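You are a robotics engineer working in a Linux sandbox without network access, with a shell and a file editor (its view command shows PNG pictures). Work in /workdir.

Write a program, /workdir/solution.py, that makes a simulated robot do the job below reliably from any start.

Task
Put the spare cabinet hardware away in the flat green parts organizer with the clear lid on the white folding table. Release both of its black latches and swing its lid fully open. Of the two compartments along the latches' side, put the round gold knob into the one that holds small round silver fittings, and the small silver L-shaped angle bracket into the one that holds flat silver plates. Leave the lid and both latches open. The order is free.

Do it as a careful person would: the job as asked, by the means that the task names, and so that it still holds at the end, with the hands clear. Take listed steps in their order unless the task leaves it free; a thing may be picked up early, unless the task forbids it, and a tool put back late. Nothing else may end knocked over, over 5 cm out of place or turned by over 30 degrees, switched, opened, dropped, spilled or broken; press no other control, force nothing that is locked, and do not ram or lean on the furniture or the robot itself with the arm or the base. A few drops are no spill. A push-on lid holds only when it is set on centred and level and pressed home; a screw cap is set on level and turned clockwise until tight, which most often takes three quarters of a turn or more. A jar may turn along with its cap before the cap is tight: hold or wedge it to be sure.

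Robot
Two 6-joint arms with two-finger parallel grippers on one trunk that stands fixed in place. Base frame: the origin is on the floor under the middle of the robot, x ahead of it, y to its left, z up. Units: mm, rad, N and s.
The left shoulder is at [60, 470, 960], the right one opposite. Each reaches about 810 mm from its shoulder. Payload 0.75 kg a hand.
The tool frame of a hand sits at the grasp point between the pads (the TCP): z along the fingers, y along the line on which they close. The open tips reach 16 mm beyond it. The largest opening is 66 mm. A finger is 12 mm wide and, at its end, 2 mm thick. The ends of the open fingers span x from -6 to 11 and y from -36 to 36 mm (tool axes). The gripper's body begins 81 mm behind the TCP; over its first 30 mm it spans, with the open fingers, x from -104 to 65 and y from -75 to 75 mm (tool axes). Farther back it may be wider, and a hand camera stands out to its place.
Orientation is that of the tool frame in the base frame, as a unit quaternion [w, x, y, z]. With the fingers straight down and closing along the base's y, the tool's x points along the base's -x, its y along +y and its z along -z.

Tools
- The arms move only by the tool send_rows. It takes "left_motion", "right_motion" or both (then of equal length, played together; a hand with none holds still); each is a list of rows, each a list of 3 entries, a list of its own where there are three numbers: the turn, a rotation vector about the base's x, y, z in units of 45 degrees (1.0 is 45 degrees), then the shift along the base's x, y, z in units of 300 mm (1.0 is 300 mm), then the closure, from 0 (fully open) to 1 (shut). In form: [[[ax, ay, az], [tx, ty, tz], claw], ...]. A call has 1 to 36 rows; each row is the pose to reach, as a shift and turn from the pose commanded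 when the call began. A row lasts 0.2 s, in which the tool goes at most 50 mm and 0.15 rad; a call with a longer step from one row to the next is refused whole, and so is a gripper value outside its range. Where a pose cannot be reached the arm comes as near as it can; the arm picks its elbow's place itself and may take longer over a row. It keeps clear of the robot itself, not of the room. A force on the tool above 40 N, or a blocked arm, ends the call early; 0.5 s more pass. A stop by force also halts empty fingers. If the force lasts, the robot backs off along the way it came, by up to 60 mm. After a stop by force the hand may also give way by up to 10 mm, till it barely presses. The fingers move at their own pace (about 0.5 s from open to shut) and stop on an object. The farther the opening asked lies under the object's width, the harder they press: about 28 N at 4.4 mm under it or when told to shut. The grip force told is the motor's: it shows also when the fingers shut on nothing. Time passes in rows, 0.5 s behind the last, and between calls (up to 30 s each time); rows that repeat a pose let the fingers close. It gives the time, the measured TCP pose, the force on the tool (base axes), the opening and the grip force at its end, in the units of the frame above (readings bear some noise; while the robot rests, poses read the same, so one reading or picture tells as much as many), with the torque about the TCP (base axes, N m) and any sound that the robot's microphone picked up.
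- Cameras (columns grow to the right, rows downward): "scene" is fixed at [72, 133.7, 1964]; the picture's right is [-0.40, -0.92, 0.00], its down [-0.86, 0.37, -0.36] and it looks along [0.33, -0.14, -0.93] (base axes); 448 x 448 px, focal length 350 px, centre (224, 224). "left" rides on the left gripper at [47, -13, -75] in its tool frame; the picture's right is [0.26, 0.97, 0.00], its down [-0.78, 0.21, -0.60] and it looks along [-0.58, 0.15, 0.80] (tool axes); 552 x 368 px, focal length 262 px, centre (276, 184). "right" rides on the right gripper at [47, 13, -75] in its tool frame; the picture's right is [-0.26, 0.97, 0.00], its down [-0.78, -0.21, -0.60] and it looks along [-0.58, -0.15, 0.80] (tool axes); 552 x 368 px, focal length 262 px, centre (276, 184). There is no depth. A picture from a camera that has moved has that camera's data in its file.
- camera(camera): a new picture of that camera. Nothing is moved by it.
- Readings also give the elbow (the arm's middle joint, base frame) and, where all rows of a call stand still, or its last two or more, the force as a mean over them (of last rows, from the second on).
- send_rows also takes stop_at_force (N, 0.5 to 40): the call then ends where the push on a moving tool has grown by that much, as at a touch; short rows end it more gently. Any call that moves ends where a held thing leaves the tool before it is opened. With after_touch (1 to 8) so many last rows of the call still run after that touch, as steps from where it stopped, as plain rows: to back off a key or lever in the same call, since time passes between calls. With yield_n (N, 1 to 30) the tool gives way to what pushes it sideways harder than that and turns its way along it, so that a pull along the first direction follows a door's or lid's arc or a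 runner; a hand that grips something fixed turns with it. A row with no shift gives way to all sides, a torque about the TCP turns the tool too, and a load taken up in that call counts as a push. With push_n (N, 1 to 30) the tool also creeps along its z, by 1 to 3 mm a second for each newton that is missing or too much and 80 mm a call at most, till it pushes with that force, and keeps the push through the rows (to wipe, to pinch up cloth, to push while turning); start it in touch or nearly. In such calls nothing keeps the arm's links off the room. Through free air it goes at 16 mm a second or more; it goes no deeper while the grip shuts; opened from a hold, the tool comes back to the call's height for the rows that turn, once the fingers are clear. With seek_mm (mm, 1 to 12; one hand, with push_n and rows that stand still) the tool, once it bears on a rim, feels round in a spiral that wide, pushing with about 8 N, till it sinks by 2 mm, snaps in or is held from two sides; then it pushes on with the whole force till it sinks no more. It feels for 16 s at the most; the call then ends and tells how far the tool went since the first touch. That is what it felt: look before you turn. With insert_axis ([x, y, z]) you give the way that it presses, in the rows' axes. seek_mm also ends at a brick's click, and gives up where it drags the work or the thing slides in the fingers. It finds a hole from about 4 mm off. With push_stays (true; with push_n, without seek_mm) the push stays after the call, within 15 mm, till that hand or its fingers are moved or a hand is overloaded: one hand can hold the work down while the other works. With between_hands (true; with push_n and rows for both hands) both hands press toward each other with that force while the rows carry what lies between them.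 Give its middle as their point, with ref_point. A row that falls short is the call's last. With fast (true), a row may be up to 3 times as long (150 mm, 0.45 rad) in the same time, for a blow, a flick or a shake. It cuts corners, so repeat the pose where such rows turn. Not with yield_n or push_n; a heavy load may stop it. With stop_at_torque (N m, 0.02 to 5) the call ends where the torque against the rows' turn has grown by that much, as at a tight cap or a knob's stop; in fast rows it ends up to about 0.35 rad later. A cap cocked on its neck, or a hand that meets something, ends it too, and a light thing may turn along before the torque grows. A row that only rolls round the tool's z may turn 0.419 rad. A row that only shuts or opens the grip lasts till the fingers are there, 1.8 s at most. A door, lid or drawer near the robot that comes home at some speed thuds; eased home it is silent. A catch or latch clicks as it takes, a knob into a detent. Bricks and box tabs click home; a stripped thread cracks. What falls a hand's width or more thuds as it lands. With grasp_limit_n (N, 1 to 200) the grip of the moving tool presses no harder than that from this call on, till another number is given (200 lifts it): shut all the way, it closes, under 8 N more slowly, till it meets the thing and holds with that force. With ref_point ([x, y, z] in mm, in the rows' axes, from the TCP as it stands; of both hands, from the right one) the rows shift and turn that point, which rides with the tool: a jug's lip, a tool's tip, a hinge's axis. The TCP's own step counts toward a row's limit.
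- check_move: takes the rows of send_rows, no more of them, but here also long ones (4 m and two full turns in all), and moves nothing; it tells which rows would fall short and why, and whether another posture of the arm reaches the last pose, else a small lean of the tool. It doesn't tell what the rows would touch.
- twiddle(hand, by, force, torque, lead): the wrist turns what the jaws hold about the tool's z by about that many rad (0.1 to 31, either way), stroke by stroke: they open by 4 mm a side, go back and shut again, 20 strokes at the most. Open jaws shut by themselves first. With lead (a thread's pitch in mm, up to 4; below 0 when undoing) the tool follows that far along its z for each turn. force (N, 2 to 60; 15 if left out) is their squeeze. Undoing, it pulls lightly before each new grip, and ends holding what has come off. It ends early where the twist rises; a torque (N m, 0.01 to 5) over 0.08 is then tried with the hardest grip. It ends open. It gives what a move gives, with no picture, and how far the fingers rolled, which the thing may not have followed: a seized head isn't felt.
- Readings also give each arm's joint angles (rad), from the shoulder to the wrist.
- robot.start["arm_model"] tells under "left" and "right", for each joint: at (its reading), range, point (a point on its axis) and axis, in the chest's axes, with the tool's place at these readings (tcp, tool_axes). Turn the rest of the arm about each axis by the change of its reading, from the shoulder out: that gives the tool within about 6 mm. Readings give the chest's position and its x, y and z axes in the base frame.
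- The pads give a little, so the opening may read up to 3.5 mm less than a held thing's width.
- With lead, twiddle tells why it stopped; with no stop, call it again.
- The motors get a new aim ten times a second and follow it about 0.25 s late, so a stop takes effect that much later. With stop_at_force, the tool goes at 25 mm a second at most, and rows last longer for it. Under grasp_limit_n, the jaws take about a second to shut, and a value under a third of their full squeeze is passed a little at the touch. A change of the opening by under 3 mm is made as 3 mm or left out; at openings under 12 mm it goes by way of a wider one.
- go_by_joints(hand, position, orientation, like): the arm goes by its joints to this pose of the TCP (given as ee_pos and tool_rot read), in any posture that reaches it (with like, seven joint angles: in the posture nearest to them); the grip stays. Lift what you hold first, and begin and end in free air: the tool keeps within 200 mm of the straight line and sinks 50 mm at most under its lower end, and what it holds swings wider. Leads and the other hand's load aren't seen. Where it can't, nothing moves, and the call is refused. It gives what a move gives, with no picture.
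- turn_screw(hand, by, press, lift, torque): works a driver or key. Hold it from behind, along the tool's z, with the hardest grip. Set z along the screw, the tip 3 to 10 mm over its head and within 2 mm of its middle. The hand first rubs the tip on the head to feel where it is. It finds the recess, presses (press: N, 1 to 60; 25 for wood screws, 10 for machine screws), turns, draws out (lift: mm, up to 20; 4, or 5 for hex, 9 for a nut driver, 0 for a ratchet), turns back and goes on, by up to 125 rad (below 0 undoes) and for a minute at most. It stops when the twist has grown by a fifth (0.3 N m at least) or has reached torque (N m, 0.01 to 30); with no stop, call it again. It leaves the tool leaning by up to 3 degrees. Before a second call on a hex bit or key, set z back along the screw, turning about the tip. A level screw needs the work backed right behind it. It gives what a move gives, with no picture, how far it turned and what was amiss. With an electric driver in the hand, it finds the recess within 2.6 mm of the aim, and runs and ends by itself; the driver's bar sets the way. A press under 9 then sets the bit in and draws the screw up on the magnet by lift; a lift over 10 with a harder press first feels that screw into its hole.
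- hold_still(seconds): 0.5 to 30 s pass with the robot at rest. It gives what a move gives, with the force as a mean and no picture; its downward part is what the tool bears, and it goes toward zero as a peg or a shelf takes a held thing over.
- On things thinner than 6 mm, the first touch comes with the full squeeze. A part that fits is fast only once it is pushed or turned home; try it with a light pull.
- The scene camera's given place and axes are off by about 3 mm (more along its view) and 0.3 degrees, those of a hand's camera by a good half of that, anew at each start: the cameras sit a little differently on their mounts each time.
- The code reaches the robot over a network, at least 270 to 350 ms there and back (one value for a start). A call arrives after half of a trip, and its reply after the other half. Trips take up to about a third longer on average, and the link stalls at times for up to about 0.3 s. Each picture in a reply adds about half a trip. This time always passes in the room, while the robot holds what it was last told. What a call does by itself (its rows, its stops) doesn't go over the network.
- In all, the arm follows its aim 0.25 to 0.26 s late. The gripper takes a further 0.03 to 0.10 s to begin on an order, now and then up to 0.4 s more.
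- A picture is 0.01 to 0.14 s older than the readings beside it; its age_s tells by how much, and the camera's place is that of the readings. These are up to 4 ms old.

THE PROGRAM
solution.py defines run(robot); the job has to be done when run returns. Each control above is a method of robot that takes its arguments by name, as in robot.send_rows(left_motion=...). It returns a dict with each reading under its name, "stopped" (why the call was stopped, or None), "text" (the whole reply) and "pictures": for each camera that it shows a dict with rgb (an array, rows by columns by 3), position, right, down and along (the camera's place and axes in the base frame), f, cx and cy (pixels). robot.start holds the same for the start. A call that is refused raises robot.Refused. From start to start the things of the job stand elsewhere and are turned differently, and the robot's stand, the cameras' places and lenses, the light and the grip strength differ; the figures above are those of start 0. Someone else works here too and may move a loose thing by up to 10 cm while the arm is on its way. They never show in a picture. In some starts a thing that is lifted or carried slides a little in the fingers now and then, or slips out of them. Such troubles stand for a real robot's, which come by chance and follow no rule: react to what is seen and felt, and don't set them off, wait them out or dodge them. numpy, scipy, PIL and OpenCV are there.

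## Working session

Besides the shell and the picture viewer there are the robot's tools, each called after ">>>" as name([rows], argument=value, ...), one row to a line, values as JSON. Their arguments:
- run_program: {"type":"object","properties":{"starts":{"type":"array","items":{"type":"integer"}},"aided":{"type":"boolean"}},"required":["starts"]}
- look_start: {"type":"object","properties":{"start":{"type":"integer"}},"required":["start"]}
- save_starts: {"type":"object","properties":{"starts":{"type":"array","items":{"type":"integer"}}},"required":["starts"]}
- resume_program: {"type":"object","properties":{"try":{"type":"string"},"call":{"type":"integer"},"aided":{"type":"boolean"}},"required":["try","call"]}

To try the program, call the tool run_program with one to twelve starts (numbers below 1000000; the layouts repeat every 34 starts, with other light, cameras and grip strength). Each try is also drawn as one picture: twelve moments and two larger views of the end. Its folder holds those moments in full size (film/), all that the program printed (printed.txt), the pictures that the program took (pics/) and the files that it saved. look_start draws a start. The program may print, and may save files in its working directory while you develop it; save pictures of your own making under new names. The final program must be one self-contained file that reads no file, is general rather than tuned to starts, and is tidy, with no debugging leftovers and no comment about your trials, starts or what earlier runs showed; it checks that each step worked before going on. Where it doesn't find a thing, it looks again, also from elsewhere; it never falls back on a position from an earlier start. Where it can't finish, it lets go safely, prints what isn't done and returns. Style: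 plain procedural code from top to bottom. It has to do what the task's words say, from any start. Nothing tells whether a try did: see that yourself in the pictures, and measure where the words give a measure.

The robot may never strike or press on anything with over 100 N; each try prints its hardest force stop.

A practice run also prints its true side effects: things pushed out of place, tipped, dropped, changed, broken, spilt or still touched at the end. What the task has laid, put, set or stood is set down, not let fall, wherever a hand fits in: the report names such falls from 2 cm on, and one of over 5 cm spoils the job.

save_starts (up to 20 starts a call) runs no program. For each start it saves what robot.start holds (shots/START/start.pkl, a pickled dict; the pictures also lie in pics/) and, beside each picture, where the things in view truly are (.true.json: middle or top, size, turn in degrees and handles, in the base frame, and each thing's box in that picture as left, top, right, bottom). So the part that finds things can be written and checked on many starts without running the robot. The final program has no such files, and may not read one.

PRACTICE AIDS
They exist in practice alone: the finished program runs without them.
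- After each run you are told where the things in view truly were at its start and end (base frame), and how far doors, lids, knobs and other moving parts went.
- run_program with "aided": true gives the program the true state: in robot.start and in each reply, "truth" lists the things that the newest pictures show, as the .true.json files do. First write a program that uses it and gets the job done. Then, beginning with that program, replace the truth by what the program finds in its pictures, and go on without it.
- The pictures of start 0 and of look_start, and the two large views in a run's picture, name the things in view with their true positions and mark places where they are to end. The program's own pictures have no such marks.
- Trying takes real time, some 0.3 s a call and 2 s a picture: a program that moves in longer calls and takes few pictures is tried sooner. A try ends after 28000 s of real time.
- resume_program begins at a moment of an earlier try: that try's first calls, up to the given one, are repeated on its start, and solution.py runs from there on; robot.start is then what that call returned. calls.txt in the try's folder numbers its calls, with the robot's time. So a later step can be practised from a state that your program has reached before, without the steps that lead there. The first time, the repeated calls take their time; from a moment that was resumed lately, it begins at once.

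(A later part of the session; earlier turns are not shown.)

View /workdir/dev/sheet0.png

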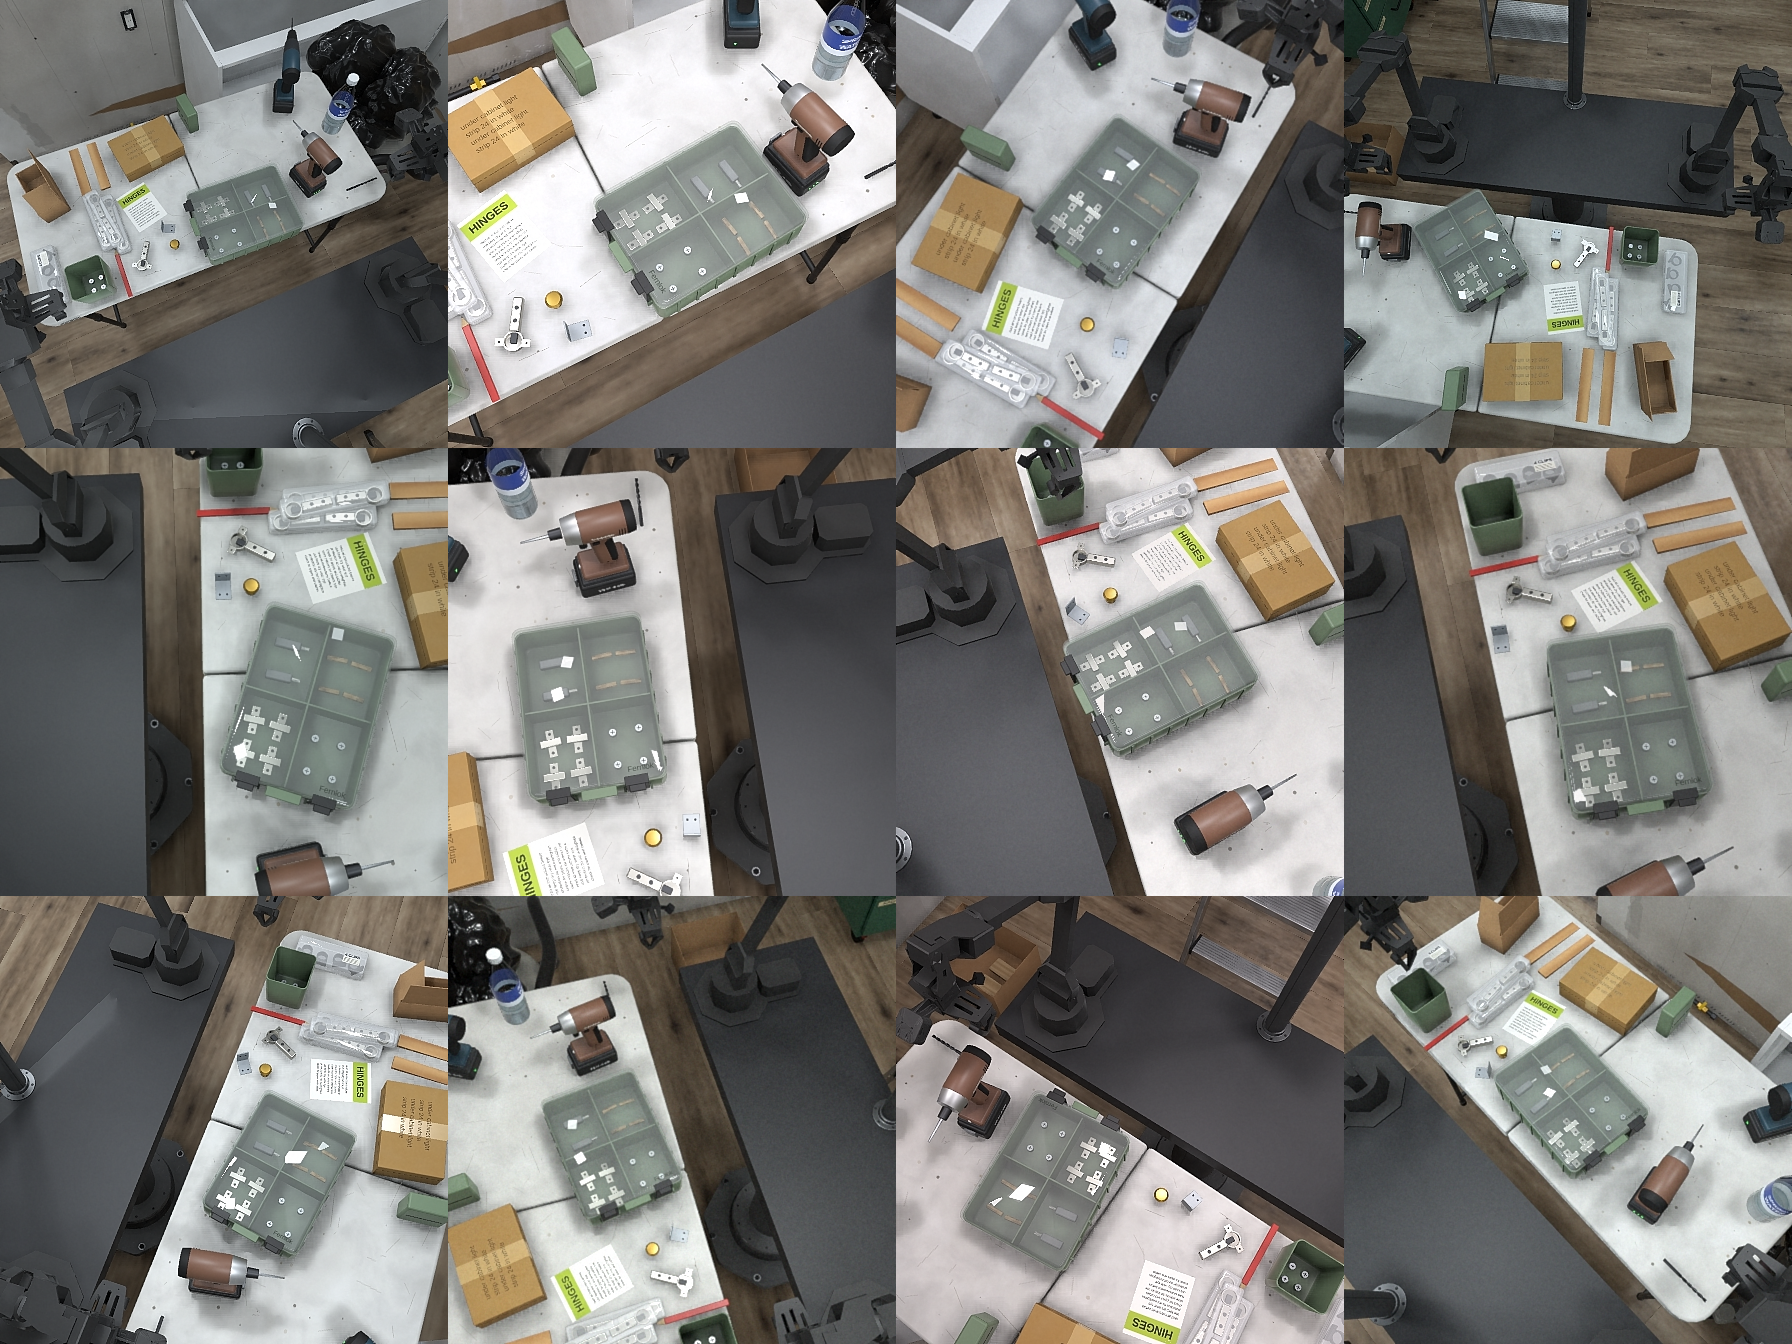

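View /workdir/dev/z0.png

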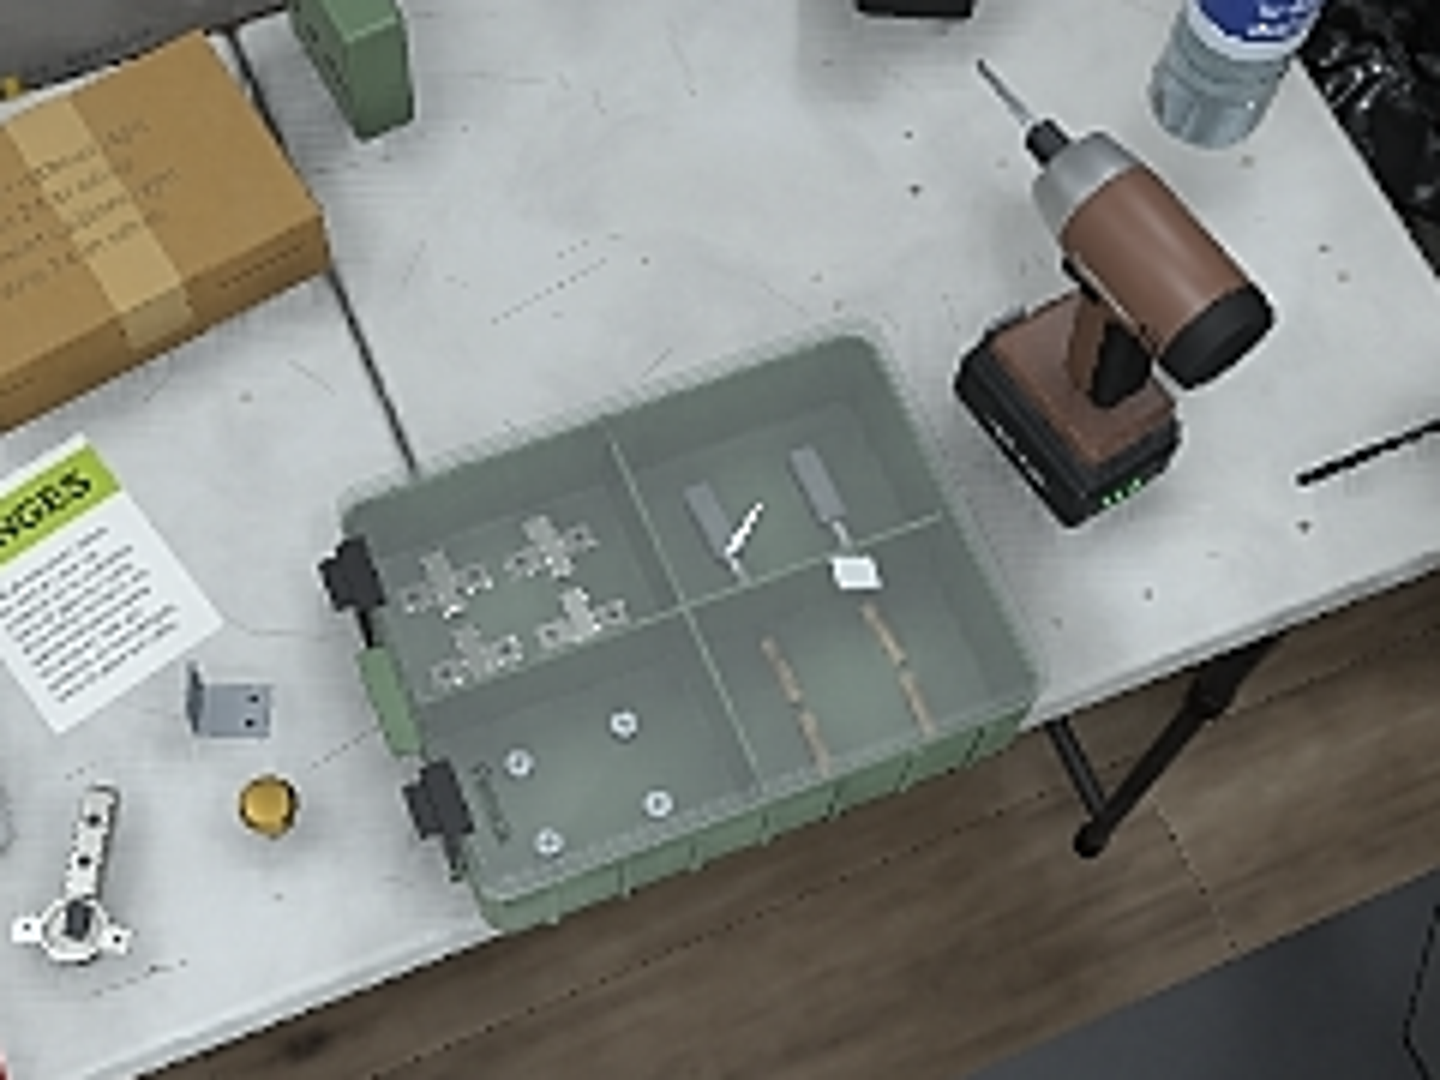

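View /workdir/dev/sheet1.png

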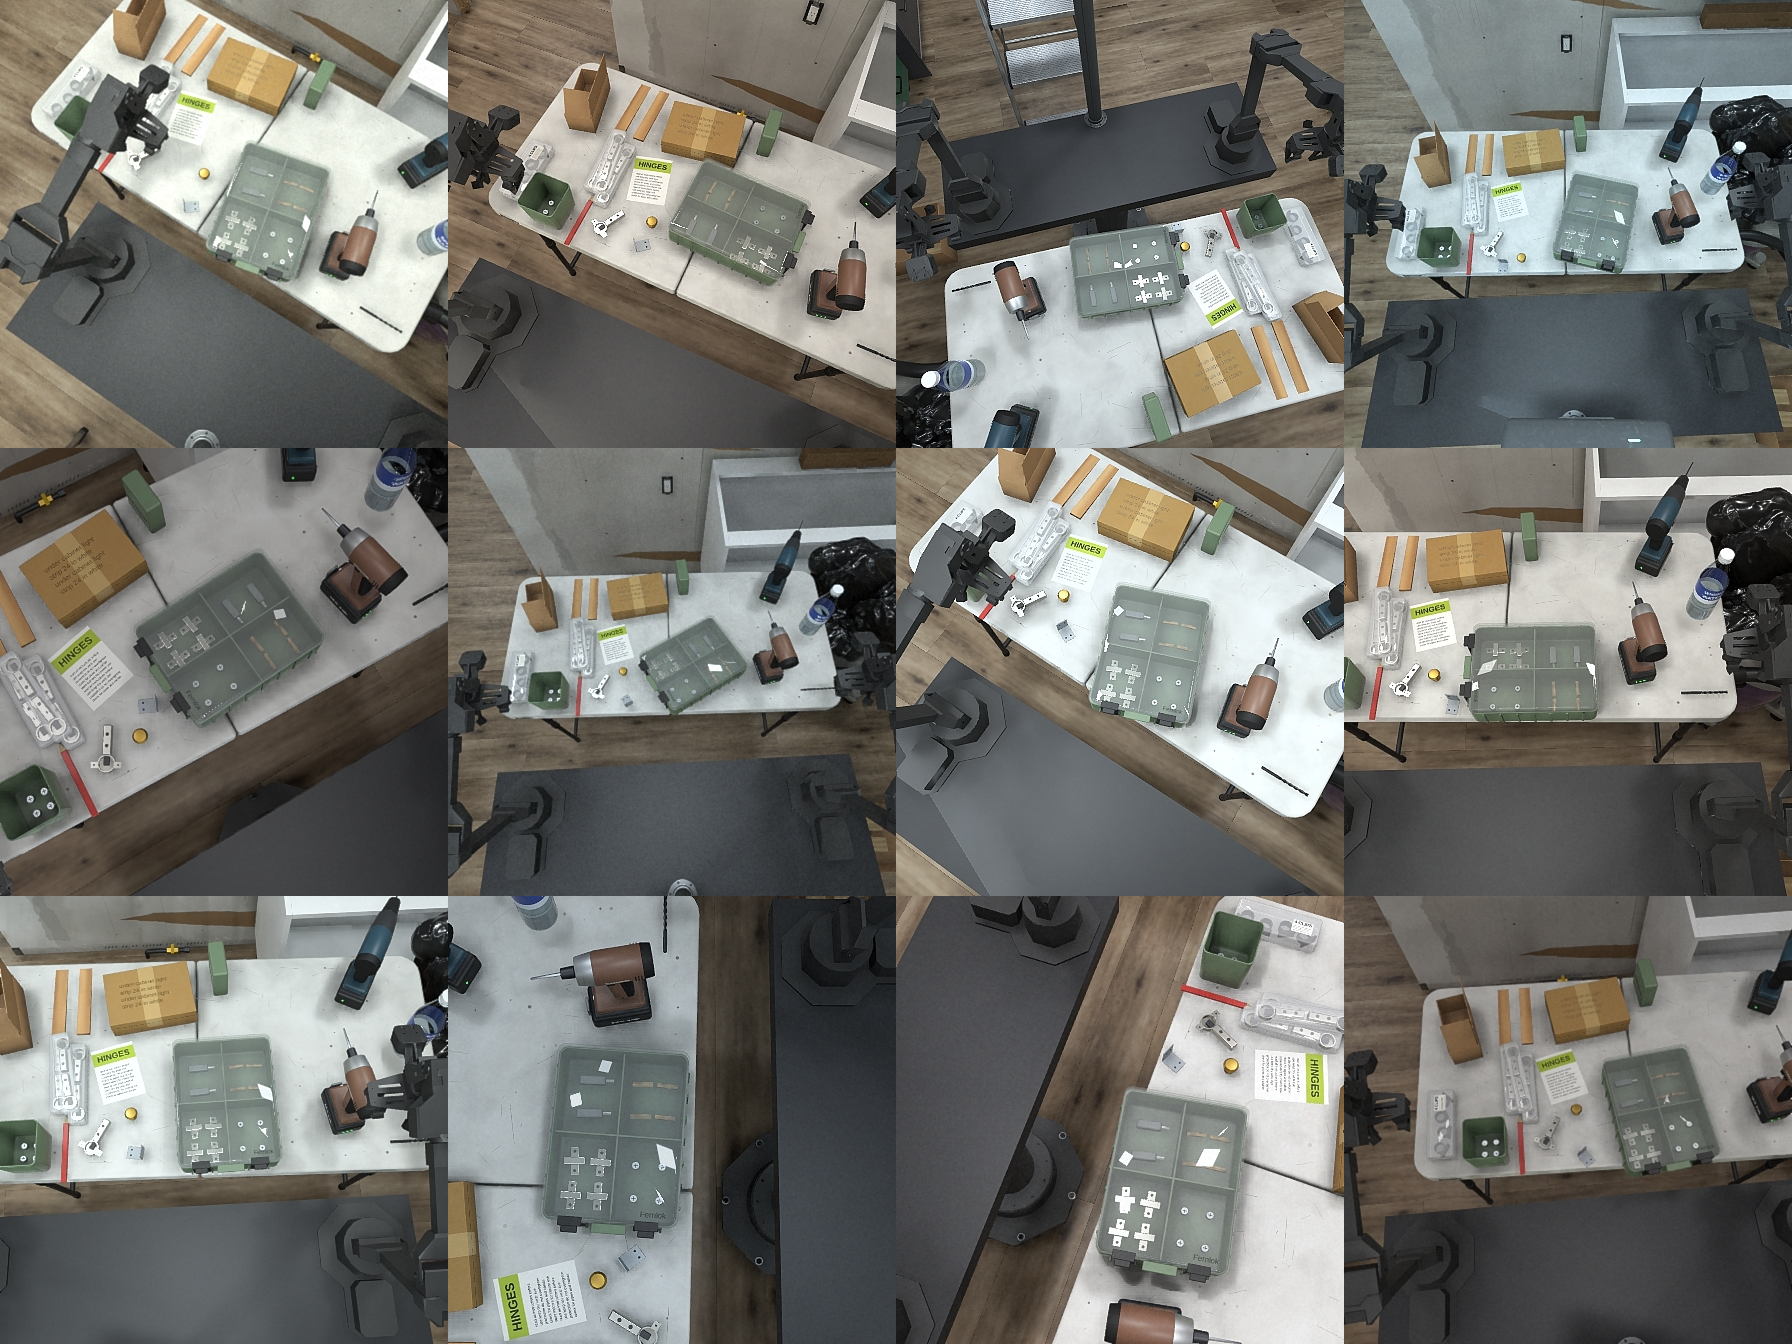

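View /workdir/dev/sheet2.png

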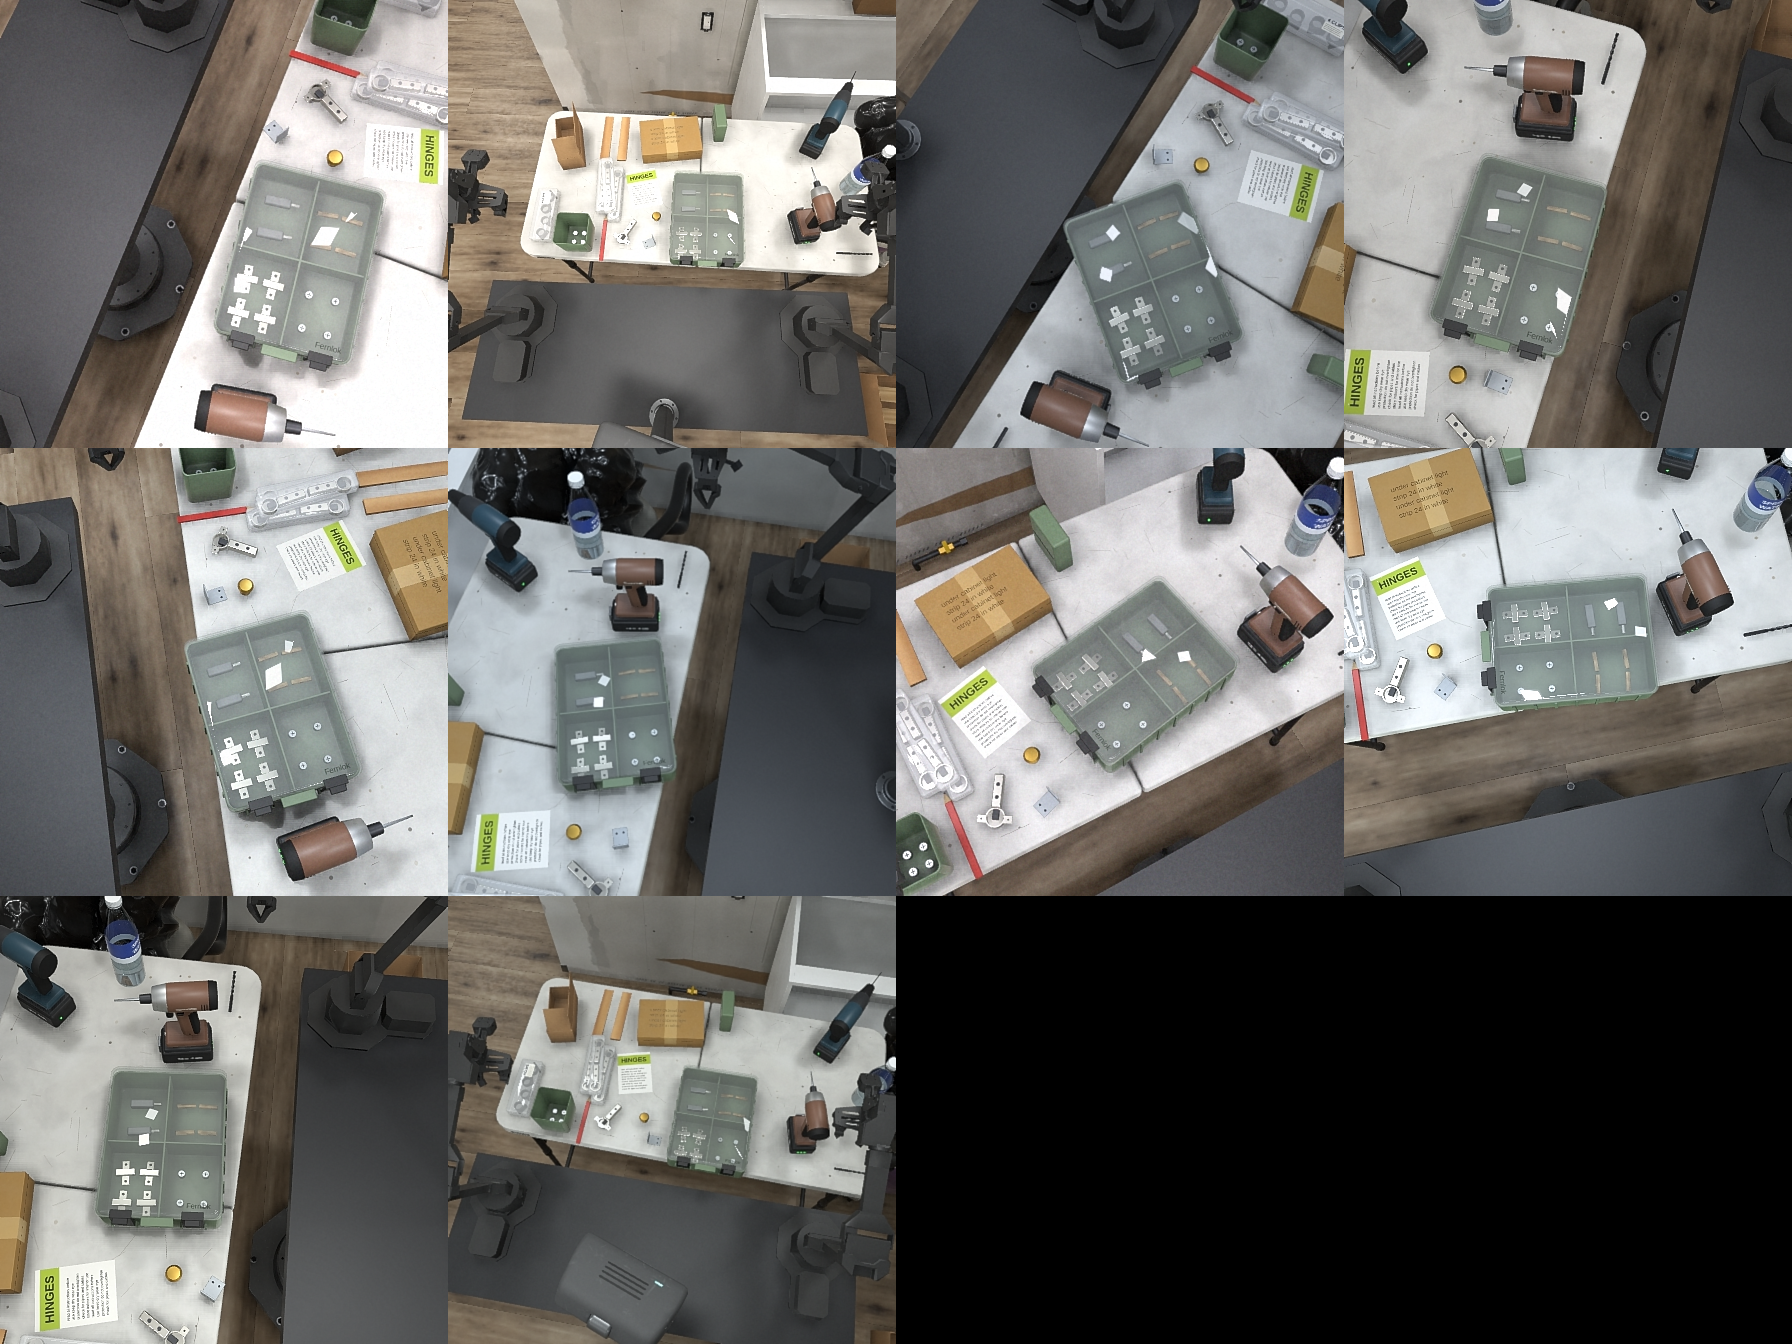

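```bash
cd /workdir; cat > dev/base.py <<'E'
import numpy as np, cv2, pickle
from scipy.spatial.transform import Rotation as Rot
from PIL import Image
np.set_printoptions(precision=2, suppress=True, linewidth=160)
def qmat(q): return Rot.from_quat([q[1],q[2],q[3],q[0]]).as_matrix()
def unit(v):
    v=np.asarray(v,float); return v/np.linalg.norm(v)
def frame(z,x):
    z=unit(z); x=unit(np.asarray(x,float)-z*np.dot(x,z)); return np.column_stack([x,np.cross(z,x),z])
class S: pass
def init(robot):
    S.robot=robot; S.r=robot.start; S.cmd={}; S.claw={'left':0.,'right':0.}; S.log=[]
    for h in('left','right'):
        S.cmd[h]=(np.array(S.r[h+'_ee_pos']),qmat(S.r[h+'_tool_rot']))
def pose(h): return np.array(S.r[h+'_ee_pos']),qmat(S.r[h+'_tool_rot'])
def move(h,p,R=None,claw=None,step=45,**kw):
    p0,R0=S.cmd[h]; p=np.array(p,float)
    if R is None: R=R0
    if claw is None: claw=S.claw[h]
    rv=Rot.from_matrix(R@R0.T).as_rotvec(); d=p-p0
    n=int(max(1,np.ceil(np.linalg.norm(d)/step),np.ceil(np.linalg.norm(rv)/0.14)))
    rows=[[list(rv*k/n/(np.pi/4)),list(d*k/n/300),float(claw)] for k in range(1,n+1)]
    S.r=S.robot.send_rows(**{h+'_motion':rows},**kw)
    S.cmd[h]=(p,R); S.claw[h]=claw
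    a,b=pose(h)
    print(h,'to',p,'err',a-p,np.degrees(Rot.from_matrix(b@R.T).as_rotvec()),'F',S.r[h+'_force'],'w',S.r[h+'_width'],'stop',S.r['stopped'],'q',S.r[h+'_joint angles'])
    return S.r
def snap(c,name):
    r=S.robot.camera(camera=c)
    Image.fromarray(r['pictures'][c]['rgb']).save(name+'.png')
    pickle.dump(r,open(name+'.pkl','wb'))
    return r
def truth(r,name):
    t=r['truth']
    if isinstance(t,dict): t=t['things']
    for x in t:
        if x['name']==name: return x
E
cat dev/base.py > solution.py; cat >> solution.py <<'E'
def run(robot):
    init(robot)
    print(type(robot.start['truth']), str(robot.start['truth'])[:500])
    print(dir(robot))
    r=move('left',[330,380,1160]); print(r['text']); print(r.keys(), r['pictures'].keys())
    # look at the latches from the front
    R=frame([0,-0.3,-1],[0,1,0])
    move('left',[415,170,1060],R)
    r=snap('left','a1'); print(r['text'])
    R=frame([0,-0.5,-1],[0,1,0])
    move('left',[375,135,985],R)
    snap('left','a2')
    R=frame([0,0,-1],[0,1,0])
    move('left',[360,130,985],R)
    snap('left','a3')
    snap('scene','s3')
    move('left',[360,130,1050],R)
    R=frame([0,0,-1],[-1,0,0])
    move('left',[310,105,1000],R)
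    snap('left','a4')
    move('left',[290,105,950],R)
    snap('left','a5')
    move('left',[290,105,1100],R)
    R=frame([0,-1,0],[-1,0,0])
    move('left',[330,60,1300],R)
    snap('scene','s4')
    R=frame([0,-1,0],[0,0,-1])
    move('left',[330,60,1300],R)
    snap('scene','s5')
    move('left',[330,60,1300],R,claw=1)
    snap('scene','s6')
    snap('left','a6')
E
```

```text
(no output)
```

>>> run_program(starts=[1], aided=true)

```text
start 1: the program ran to its end; ended at 31 s after 21 calls; force stops 1, the hardest at 45 N; side effects: none; picture: runs/003_start1/film.png
truly, at the start (base frame, mm): organizer left latch middle [467.0, 89.0, 957.0], turned to 0.0 degrees (shut 0.0, open 60.0); organizer right latch middle [337.0, 79.0, 957.0], turned to 0.0 degrees (shut 0.0, open 60.0); organizer lid middle [414.0, -73.0, 970.0], turned to -0.0 degrees (shut 0.0, open 105.0); brass cabinet knob middle [405.0, 222.0, 893.0], turned 88.0 degrees; organizer's front right compartment top [351.0, -3.0, 884.0], turned -174.0 degrees; angle bracket middle [339.0, 206.0, 900.0], turned -102.0 degrees; green parts cup middle [370.0, 460.0, 935.0], turned -90.0 degrees; impact driver middle [430.0, -300.0, 1018.0], turned 10.0 degrees; cam fitting middle [355.0, 475.0, 890.0], turned -95.0 degrees; cam fitting middle [354.0, 446.0, 890.0], turned -88.0 degrees; twist drill bit middle [350.0, -470.0, 884.0], turned -90.0 degrees; cam fitting middle [385.0, 475.0, 890.0], turned -93.0 degrees; cam fitting middle [386.0, 444.0, 890.0], turned -93.0 degrees; impact driver chuck middle [509.0, -286.0, 1071.0], turned to 0.0 degrees (shut 0.0, open 360.0); carpenter pencil middle [367.0, 380.0, 883.0], turned 0.0 degrees; lid middle [600.0, -490.0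, 1120.0], turned -90.0 degrees
truly, at the end (base frame, mm): organizer left latch middle [467.0, 89.0, 957.0], turned to 0.0 degrees (shut 0.0, open 60.0); organizer right latch middle [337.0, 79.0, 957.0], turned to 0.0 degrees (shut 0.0, open 60.0); organizer lid middle [414.0, -73.0, 970.0], turned to -0.0 degrees (shut 0.0, open 105.0); brass cabinet knob middle [405.0, 222.0, 893.0], turned 88.0 degrees; organizer's front right compartment top [351.0, -4.0, 884.0], turned -174.0 degrees; angle bracket middle [339.0, 206.0, 900.0], turned -102.0 degrees; organizer's front left compartment top [465.0, 5.0, 884.0], turned -174.0 degrees; impact driver middle [430.0, -300.0, 1018.0], turned 10.0 degrees; twist drill bit middle [350.0, -470.0, 884.0], turned -90.0 degrees; impact driver chuck middle [509.0, -286.0, 1071.0], turned to 0.0 degrees (shut 0.0, open 360.0); lid middle [600.0, -490.0, 1120.0], turned -90.0 degrees; impact driver battery middle [435.0, -299.0, 908.0], turned 10.0 degrees; water bottle middle [600.0, -490.0, 1001.0], turned -90.0 degrees; impact driver battery release catch middle [494.0, -289.0, 908.0], turned to -0.0 degrees (shut 0.0, open 14.0); fluted dowel middle [342.0, -190.0, 889.0], turned -178.0 degrees; fluted dowel middle [389.0, -187.0, 889.0], turned -171.0 degrees
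truly, parts that move: organizer left latch turns from 0 (shut) to 60 (open) degrees: 0 at the start, 0 to 0 on the way, 0 at the end; organizer right latch turns from 0 (shut) to 60 (open) degrees: 0 at the start, 0 to 0 on the way, 0 at the end; organizer lid turns from 0 (shut) to 105 (open) degrees: -0 at the start, -0 to -0 on the way, -0 at the end; impact driver chuck turns from 0 (shut) to 360 (open) degrees: 0 at the start, 0 to 0 on the way, 0 at the end; impact driver direction switch slides from 0 (shut) to 7 (open) mm: 0 at the start, 0 to 0 on the way, 0 at the end; impact driver battery release catch turns from 0 (shut) to 14 (open) degrees: -0 at the start, -0 to -0 on the way, -0 at the end
0.2, 0.2, 0.9]
right_torque: [-0.06, 0.03, -0.01]
right_width: 65.9
right_grip_force: 0.1
right_joint angles: [0.0, -0.337, 0.0, 1.583, 0.0, 1.901, -0.003]
right_elbow: [17.1, -469.9, 1262.9]
left joints allow a turn about the tool's z of: [3.316, -2.618]
chest position: [-0.1, -0.0, 960.0]
chest axes: [[1.0, 0.0, 0.0], [0.0, 1.0, 0.0], [0.0, 0.0, 1.0]]
dict_keys(['stopped', 'text', 't', 'left_ee_pos', 'left_tool_rot', 'left_force', 'left_torque', 'left_width', 'left_grip_force', 'left_joint angles', 'left_elbow', 'right_ee_pos', 'right_tool_rot', 'right_force', 'right_torque', 'right_width', 'right_grip_force', 'right_joint angles', 'right_elbow', "left joints allow a turn about the tool's z of", 'chest position', 'chest axes', 'truth', 'pictures']) dict_keys([])
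left to [ 415.  170. 1060.] err [-3.3  4.1 -4.9] [0.52 0.98 0.51] F [-14.2, 10.9, -7.4] w 65.9 stop None q [0.595, 0.237, 0.0, 1.304, 0.243, 1.456, -0.976]
taken
left to [375. 135. 985.] err [  1.6   2.5 -13.8] [1.15 1.94 0.12] F [15.9, -10.6, 1.6] w 65.9 stop None q [0.654, 0.206, 0.0, 1.669, 0.424, 1.049, -1.08]
left to [360. 130. 985.] err [-2.2  2.8 -4.3] [-0.49  0.81  0.16] F [-12.8, 15.2, -6.0] w 65.9 stop None q [0.841, 0.33, 0.0, 1.388, 0.016, 1.426, -0.73]
left to [ 360.  130. 1050.] err [-0.8  1.2 -8.9] [-0.08  0.89  0.16] F [-12.3, 13.8, -9.1] w 65.9 stop None q [0.841, 0.333, 0.0, 1.182, 0.012, 1.637, -0.726]
left to [ 310.  105. 1000.] err [ 1.5  1.1 -7. ] [ 1.26  0.34 -0.11] F [11.9, -12.3, 8.9] w 65.1 stop None q [0.97, 0.311, 0.0, 1.374, -0.007, 1.478, 0.969]
left to [290. 105. 950.] err [18.6  3.5 40.7] [-3.21 -3.55  1.83] F [-7.9, 10.4, -4.5] w 65.9 stop stopped in row 2 (left hand): the force on the tool passed its limit at 45 N (the readings are from after the stop); the commanded pose is now the measured one q [0.979, 0.232, 0.0, 1.501, -0.023, 1.33, 1.014]
left to [ 290.  105. 1100.] err [20.   1.6 40. ] [-3.44 -3.67  1.95] F [-12.6, 17.6, -15.8] w 65.9 stop None q [0.977, 0.297, 0.0, 0.899, -0.021, 1.861, 1.004]
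left to [ 330.   60. 1300.] err [26.8 -5.6 35.5] [-2.03  2.43  3.89] F [11.0, -8.7, 10.6] w 65.9 stop None q [0.653, 0.017, 0.0, 1.321, 1.415, 0.864, 0.319]
left to [ 330.   60. 1300.] err [21.5 -1.8 41.4] [-3.27  2.69 -3.84] F [-13.4, 7.6, -11.3] w 65.9 stop None q [0.609, 0.072, 0.0, 1.248, 1.487, 1.03, -1.267]
left to [ 330.   60. 1300.] err [21.9 -1.5 41.7] [-3.44  2.29 -3.78] F [-6.3, 4.0, -3.5] w 0.0 stop None q [0.609, 0.073, 0.0, 1.246, 1.489, 1.03, -1.278]
```

```bash
cd /workdir; ls -R runs/003_start1 | head -70; cat runs/003_start1/calls.txt; head -c 2500 runs/003_start1/printed.txt; cat > dev/mont.py <<'E'
import sys
from PIL import Image, ImageDraw
out=sys.argv[1]; cols=int(sys.argv[2]); sc=float(sys.argv[3]); fs=sys.argv[4:]
ims=[Image.open(f).convert('RGB') for f in fs]
w=int(max(i.width for i in ims)*sc); h=int(max(i.height for i in ims)*sc)
W=Image.new('RGB',(w*cols,h*((len(ims)+cols-1)//cols)))
for k,i in enumerate(ims):
    j=i.resize((int(i.width*sc),int(i.height*sc)),Image.BICUBIC)
    ImageDraw.Draw(j).text((3,3),'/'.join(fs[k].split('/')[-3:]),fill=(255,255,0))
    W.paste(j,(w*(k%cols),h*(k//cols)))
W.save(out)
E
```

```text
runs/003_start1:
a1.pkl
a1.png
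a2.pkl
a2.png
a3.pkl
a3.png
a4.pkl
a4.png
a5.pkl
a5.png
a6.pkl
a6.png
calls.txt
film
film.png
pics
printed.txt
s3.pkl
s3.png
s4.pkl
s4.png
s5.pkl
s5.png
s6.pkl
s6.png
solution.py

runs/003_start1/film:
00_0s.png
01_5s.png
02_5s.png
03_10s.png
04_16s.png
05_23s.png
06_23s.png
07_23s.png
08_27s.png
09_30s.png
10_30s.png
11_31s.png

runs/003_start1/pics:
000_left.json
000_left.png
000_right.json
000_right.png
000_scene.json
000_scene.png
003_left.json
003_left.png
006_left.json
006_left.png
008_left.json
008_left.png
009_scene.json
009_scene.png
012_left.json
012_left.png
015_left.json
015_left.png
019_scene.json
019_scene.png
021_scene.json
021_scene.png
023_scene.json
023_scene.png
024_left.json
024_left.png
1 1.4 s send_rows
2 4.7 s send_rows
3 5.1 s camera
4 6.9 s send_rows
5 7.3 s camera
6 9.3 s send_rows
7 9.7 s camera
8 10.3 s camera
9 11.8 s send_rows
10 15.1 s send_rows
11 15.5 s camera
12 17.3 s send_rows
13 17.7 s camera
14 19.7 s send_rows
15 23.0 s send_rows
16 23.3 s camera
17 26.9 s send_rows
18 27.2 s camera
19 29.2 s send_rows
20 29.6 s camera
21 30.2 s camera
<class 'list'> [{'name': 'organizer left latch', 'centre': [467.0, 89.0, 957.0], 'handles': [[466.0, 96.0, 975.0]], 'moves': 'turns', 'axis': [-1.0, -0.07, 0.0], 'pivot': [467.0, 88.0, 925.0], 'now': 0.0, 'shut_open': [0.0, 60.0]}, {'name': 'organizer right latch', 'centre': [337.0, 79.0, 957.0], 'handles': [[337.0, 87.0, 975.0]], 'moves': 'turns', 'axis': [-1.0, -0.07, 0.0], 'pivot': [337.0, 79.0, 925.0], 'now': 0.0, 'shut_open': [0.0, 60.0]}, {'name': 'organizer lid', 'centre': [414.0, -73.0, 970.0], 'handle
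['Refused', '__class__', '__delattr__', '__dict__', '__dir__', '__doc__', '__eq__', '__firstlineno__', '__format__', '__ge__', '__getattr__', '__getattribute__', '__getstate__', '__gt__', '__hash__', '__init__', '__init_subclass__', '__le__', '__lt__', '__module__', '__ne__', '__new__', '__reduce__', '__reduce_ex__', '__repr__', '__setattr__', '__sizeof__', '__static_attributes__', '__str__', '__subclasshook__', '__weakref__', '_answer', '_n', 'start']
left to [ 330.  380. 1160.] err [-2.2  2.4 -2.6] [0.46 0.46 0.11] F [-11.1, 4.3, -11.0] w 65.9 stop None q [0.319, -0.197, 0.0, 1.459, -0.005, 1.897, 0.319]
t: 1.4
left_ee_pos: [327.8, 382.4, 1157.4]
left_tool_rot: [-0.008, -0.001, 1.0, 0.005]
left_force: [-11.1, 4.3, -11.0]
left_torque: [0.09, 0.35, -0.01]
left_width: 65.9
left_grip_force: 0.0
left_joint angles: [0.319, -0.197, 0.0, 1.459, -0.005, 1.897, 0.319]
left_elbow: [59.9, 469.9, 1266.0]
right_ee_pos: [300.4, -469.9, 1158.6]
right_tool_rot: [-0.002, -0.002, 1.0, 0.0]
right_force: [-0.2, 0.2, 0.9]
right_torque: [-0.06, 0.03, -0.01]
right_width: 65.9
right_grip_force: 0.1
right_joint angles: [0.0, -0.337, 0.0, 1.583, 0.0, 1.901, -0.003]
right_elbow: [17.1, -469.9, 1262.9]
left joints allow a turn about the tool's z of: [3.316, -2.618]
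chest position: [-0.1, -0.0, 960.0]
chest axes: [[1.0, 0.0, 0.0], [0.0, 1.0, 0.0], [0.0, 0.0, 1.0]]
dict_keys(['stopped', 'text', 't', 'left_ee_pos', 'left_tool_rot', 'left_force', 'left_torque', 'left_width', 'left_grip_force', 'left_joint angles', 'left_elbow', 'right_ee_pos', 'right_tool_rot', 'right_force', 'right_torque', 'right_width', 'right_grip_force', 'right_joint angles', 'right_elbow', "left joints allow a turn about the tool's z of", 'chest position', 'chest axes', 'truth', 'pictures']) dict_keys([])
left to [ 415.  170. 1060.] err [-3.3  4.1 -4.9] [0.52 0.98 0.51] F [-14.2, 10.9, -7.4] w 65.9 stop None q [0.595, 0.237, 0.0, 1.304, 0.243, 1.456, -0.976]
taken
left to [375. 135. 985.] err [  1.6   2.5 -1
```

```bash
cd /workdir; d=runs/003_start1; python3 dev/mont.py dev/m.png 2 1.7 $d/a1.png $d/a2.png $d/a3.png $d/a4.png $d/a5.png $d/a6.png; python3 dev/mont.py dev/m2.png 2 2 $d/s3.png $d/s4.png $d/s5.png $d/s6.png
```

```text
(no output)
```

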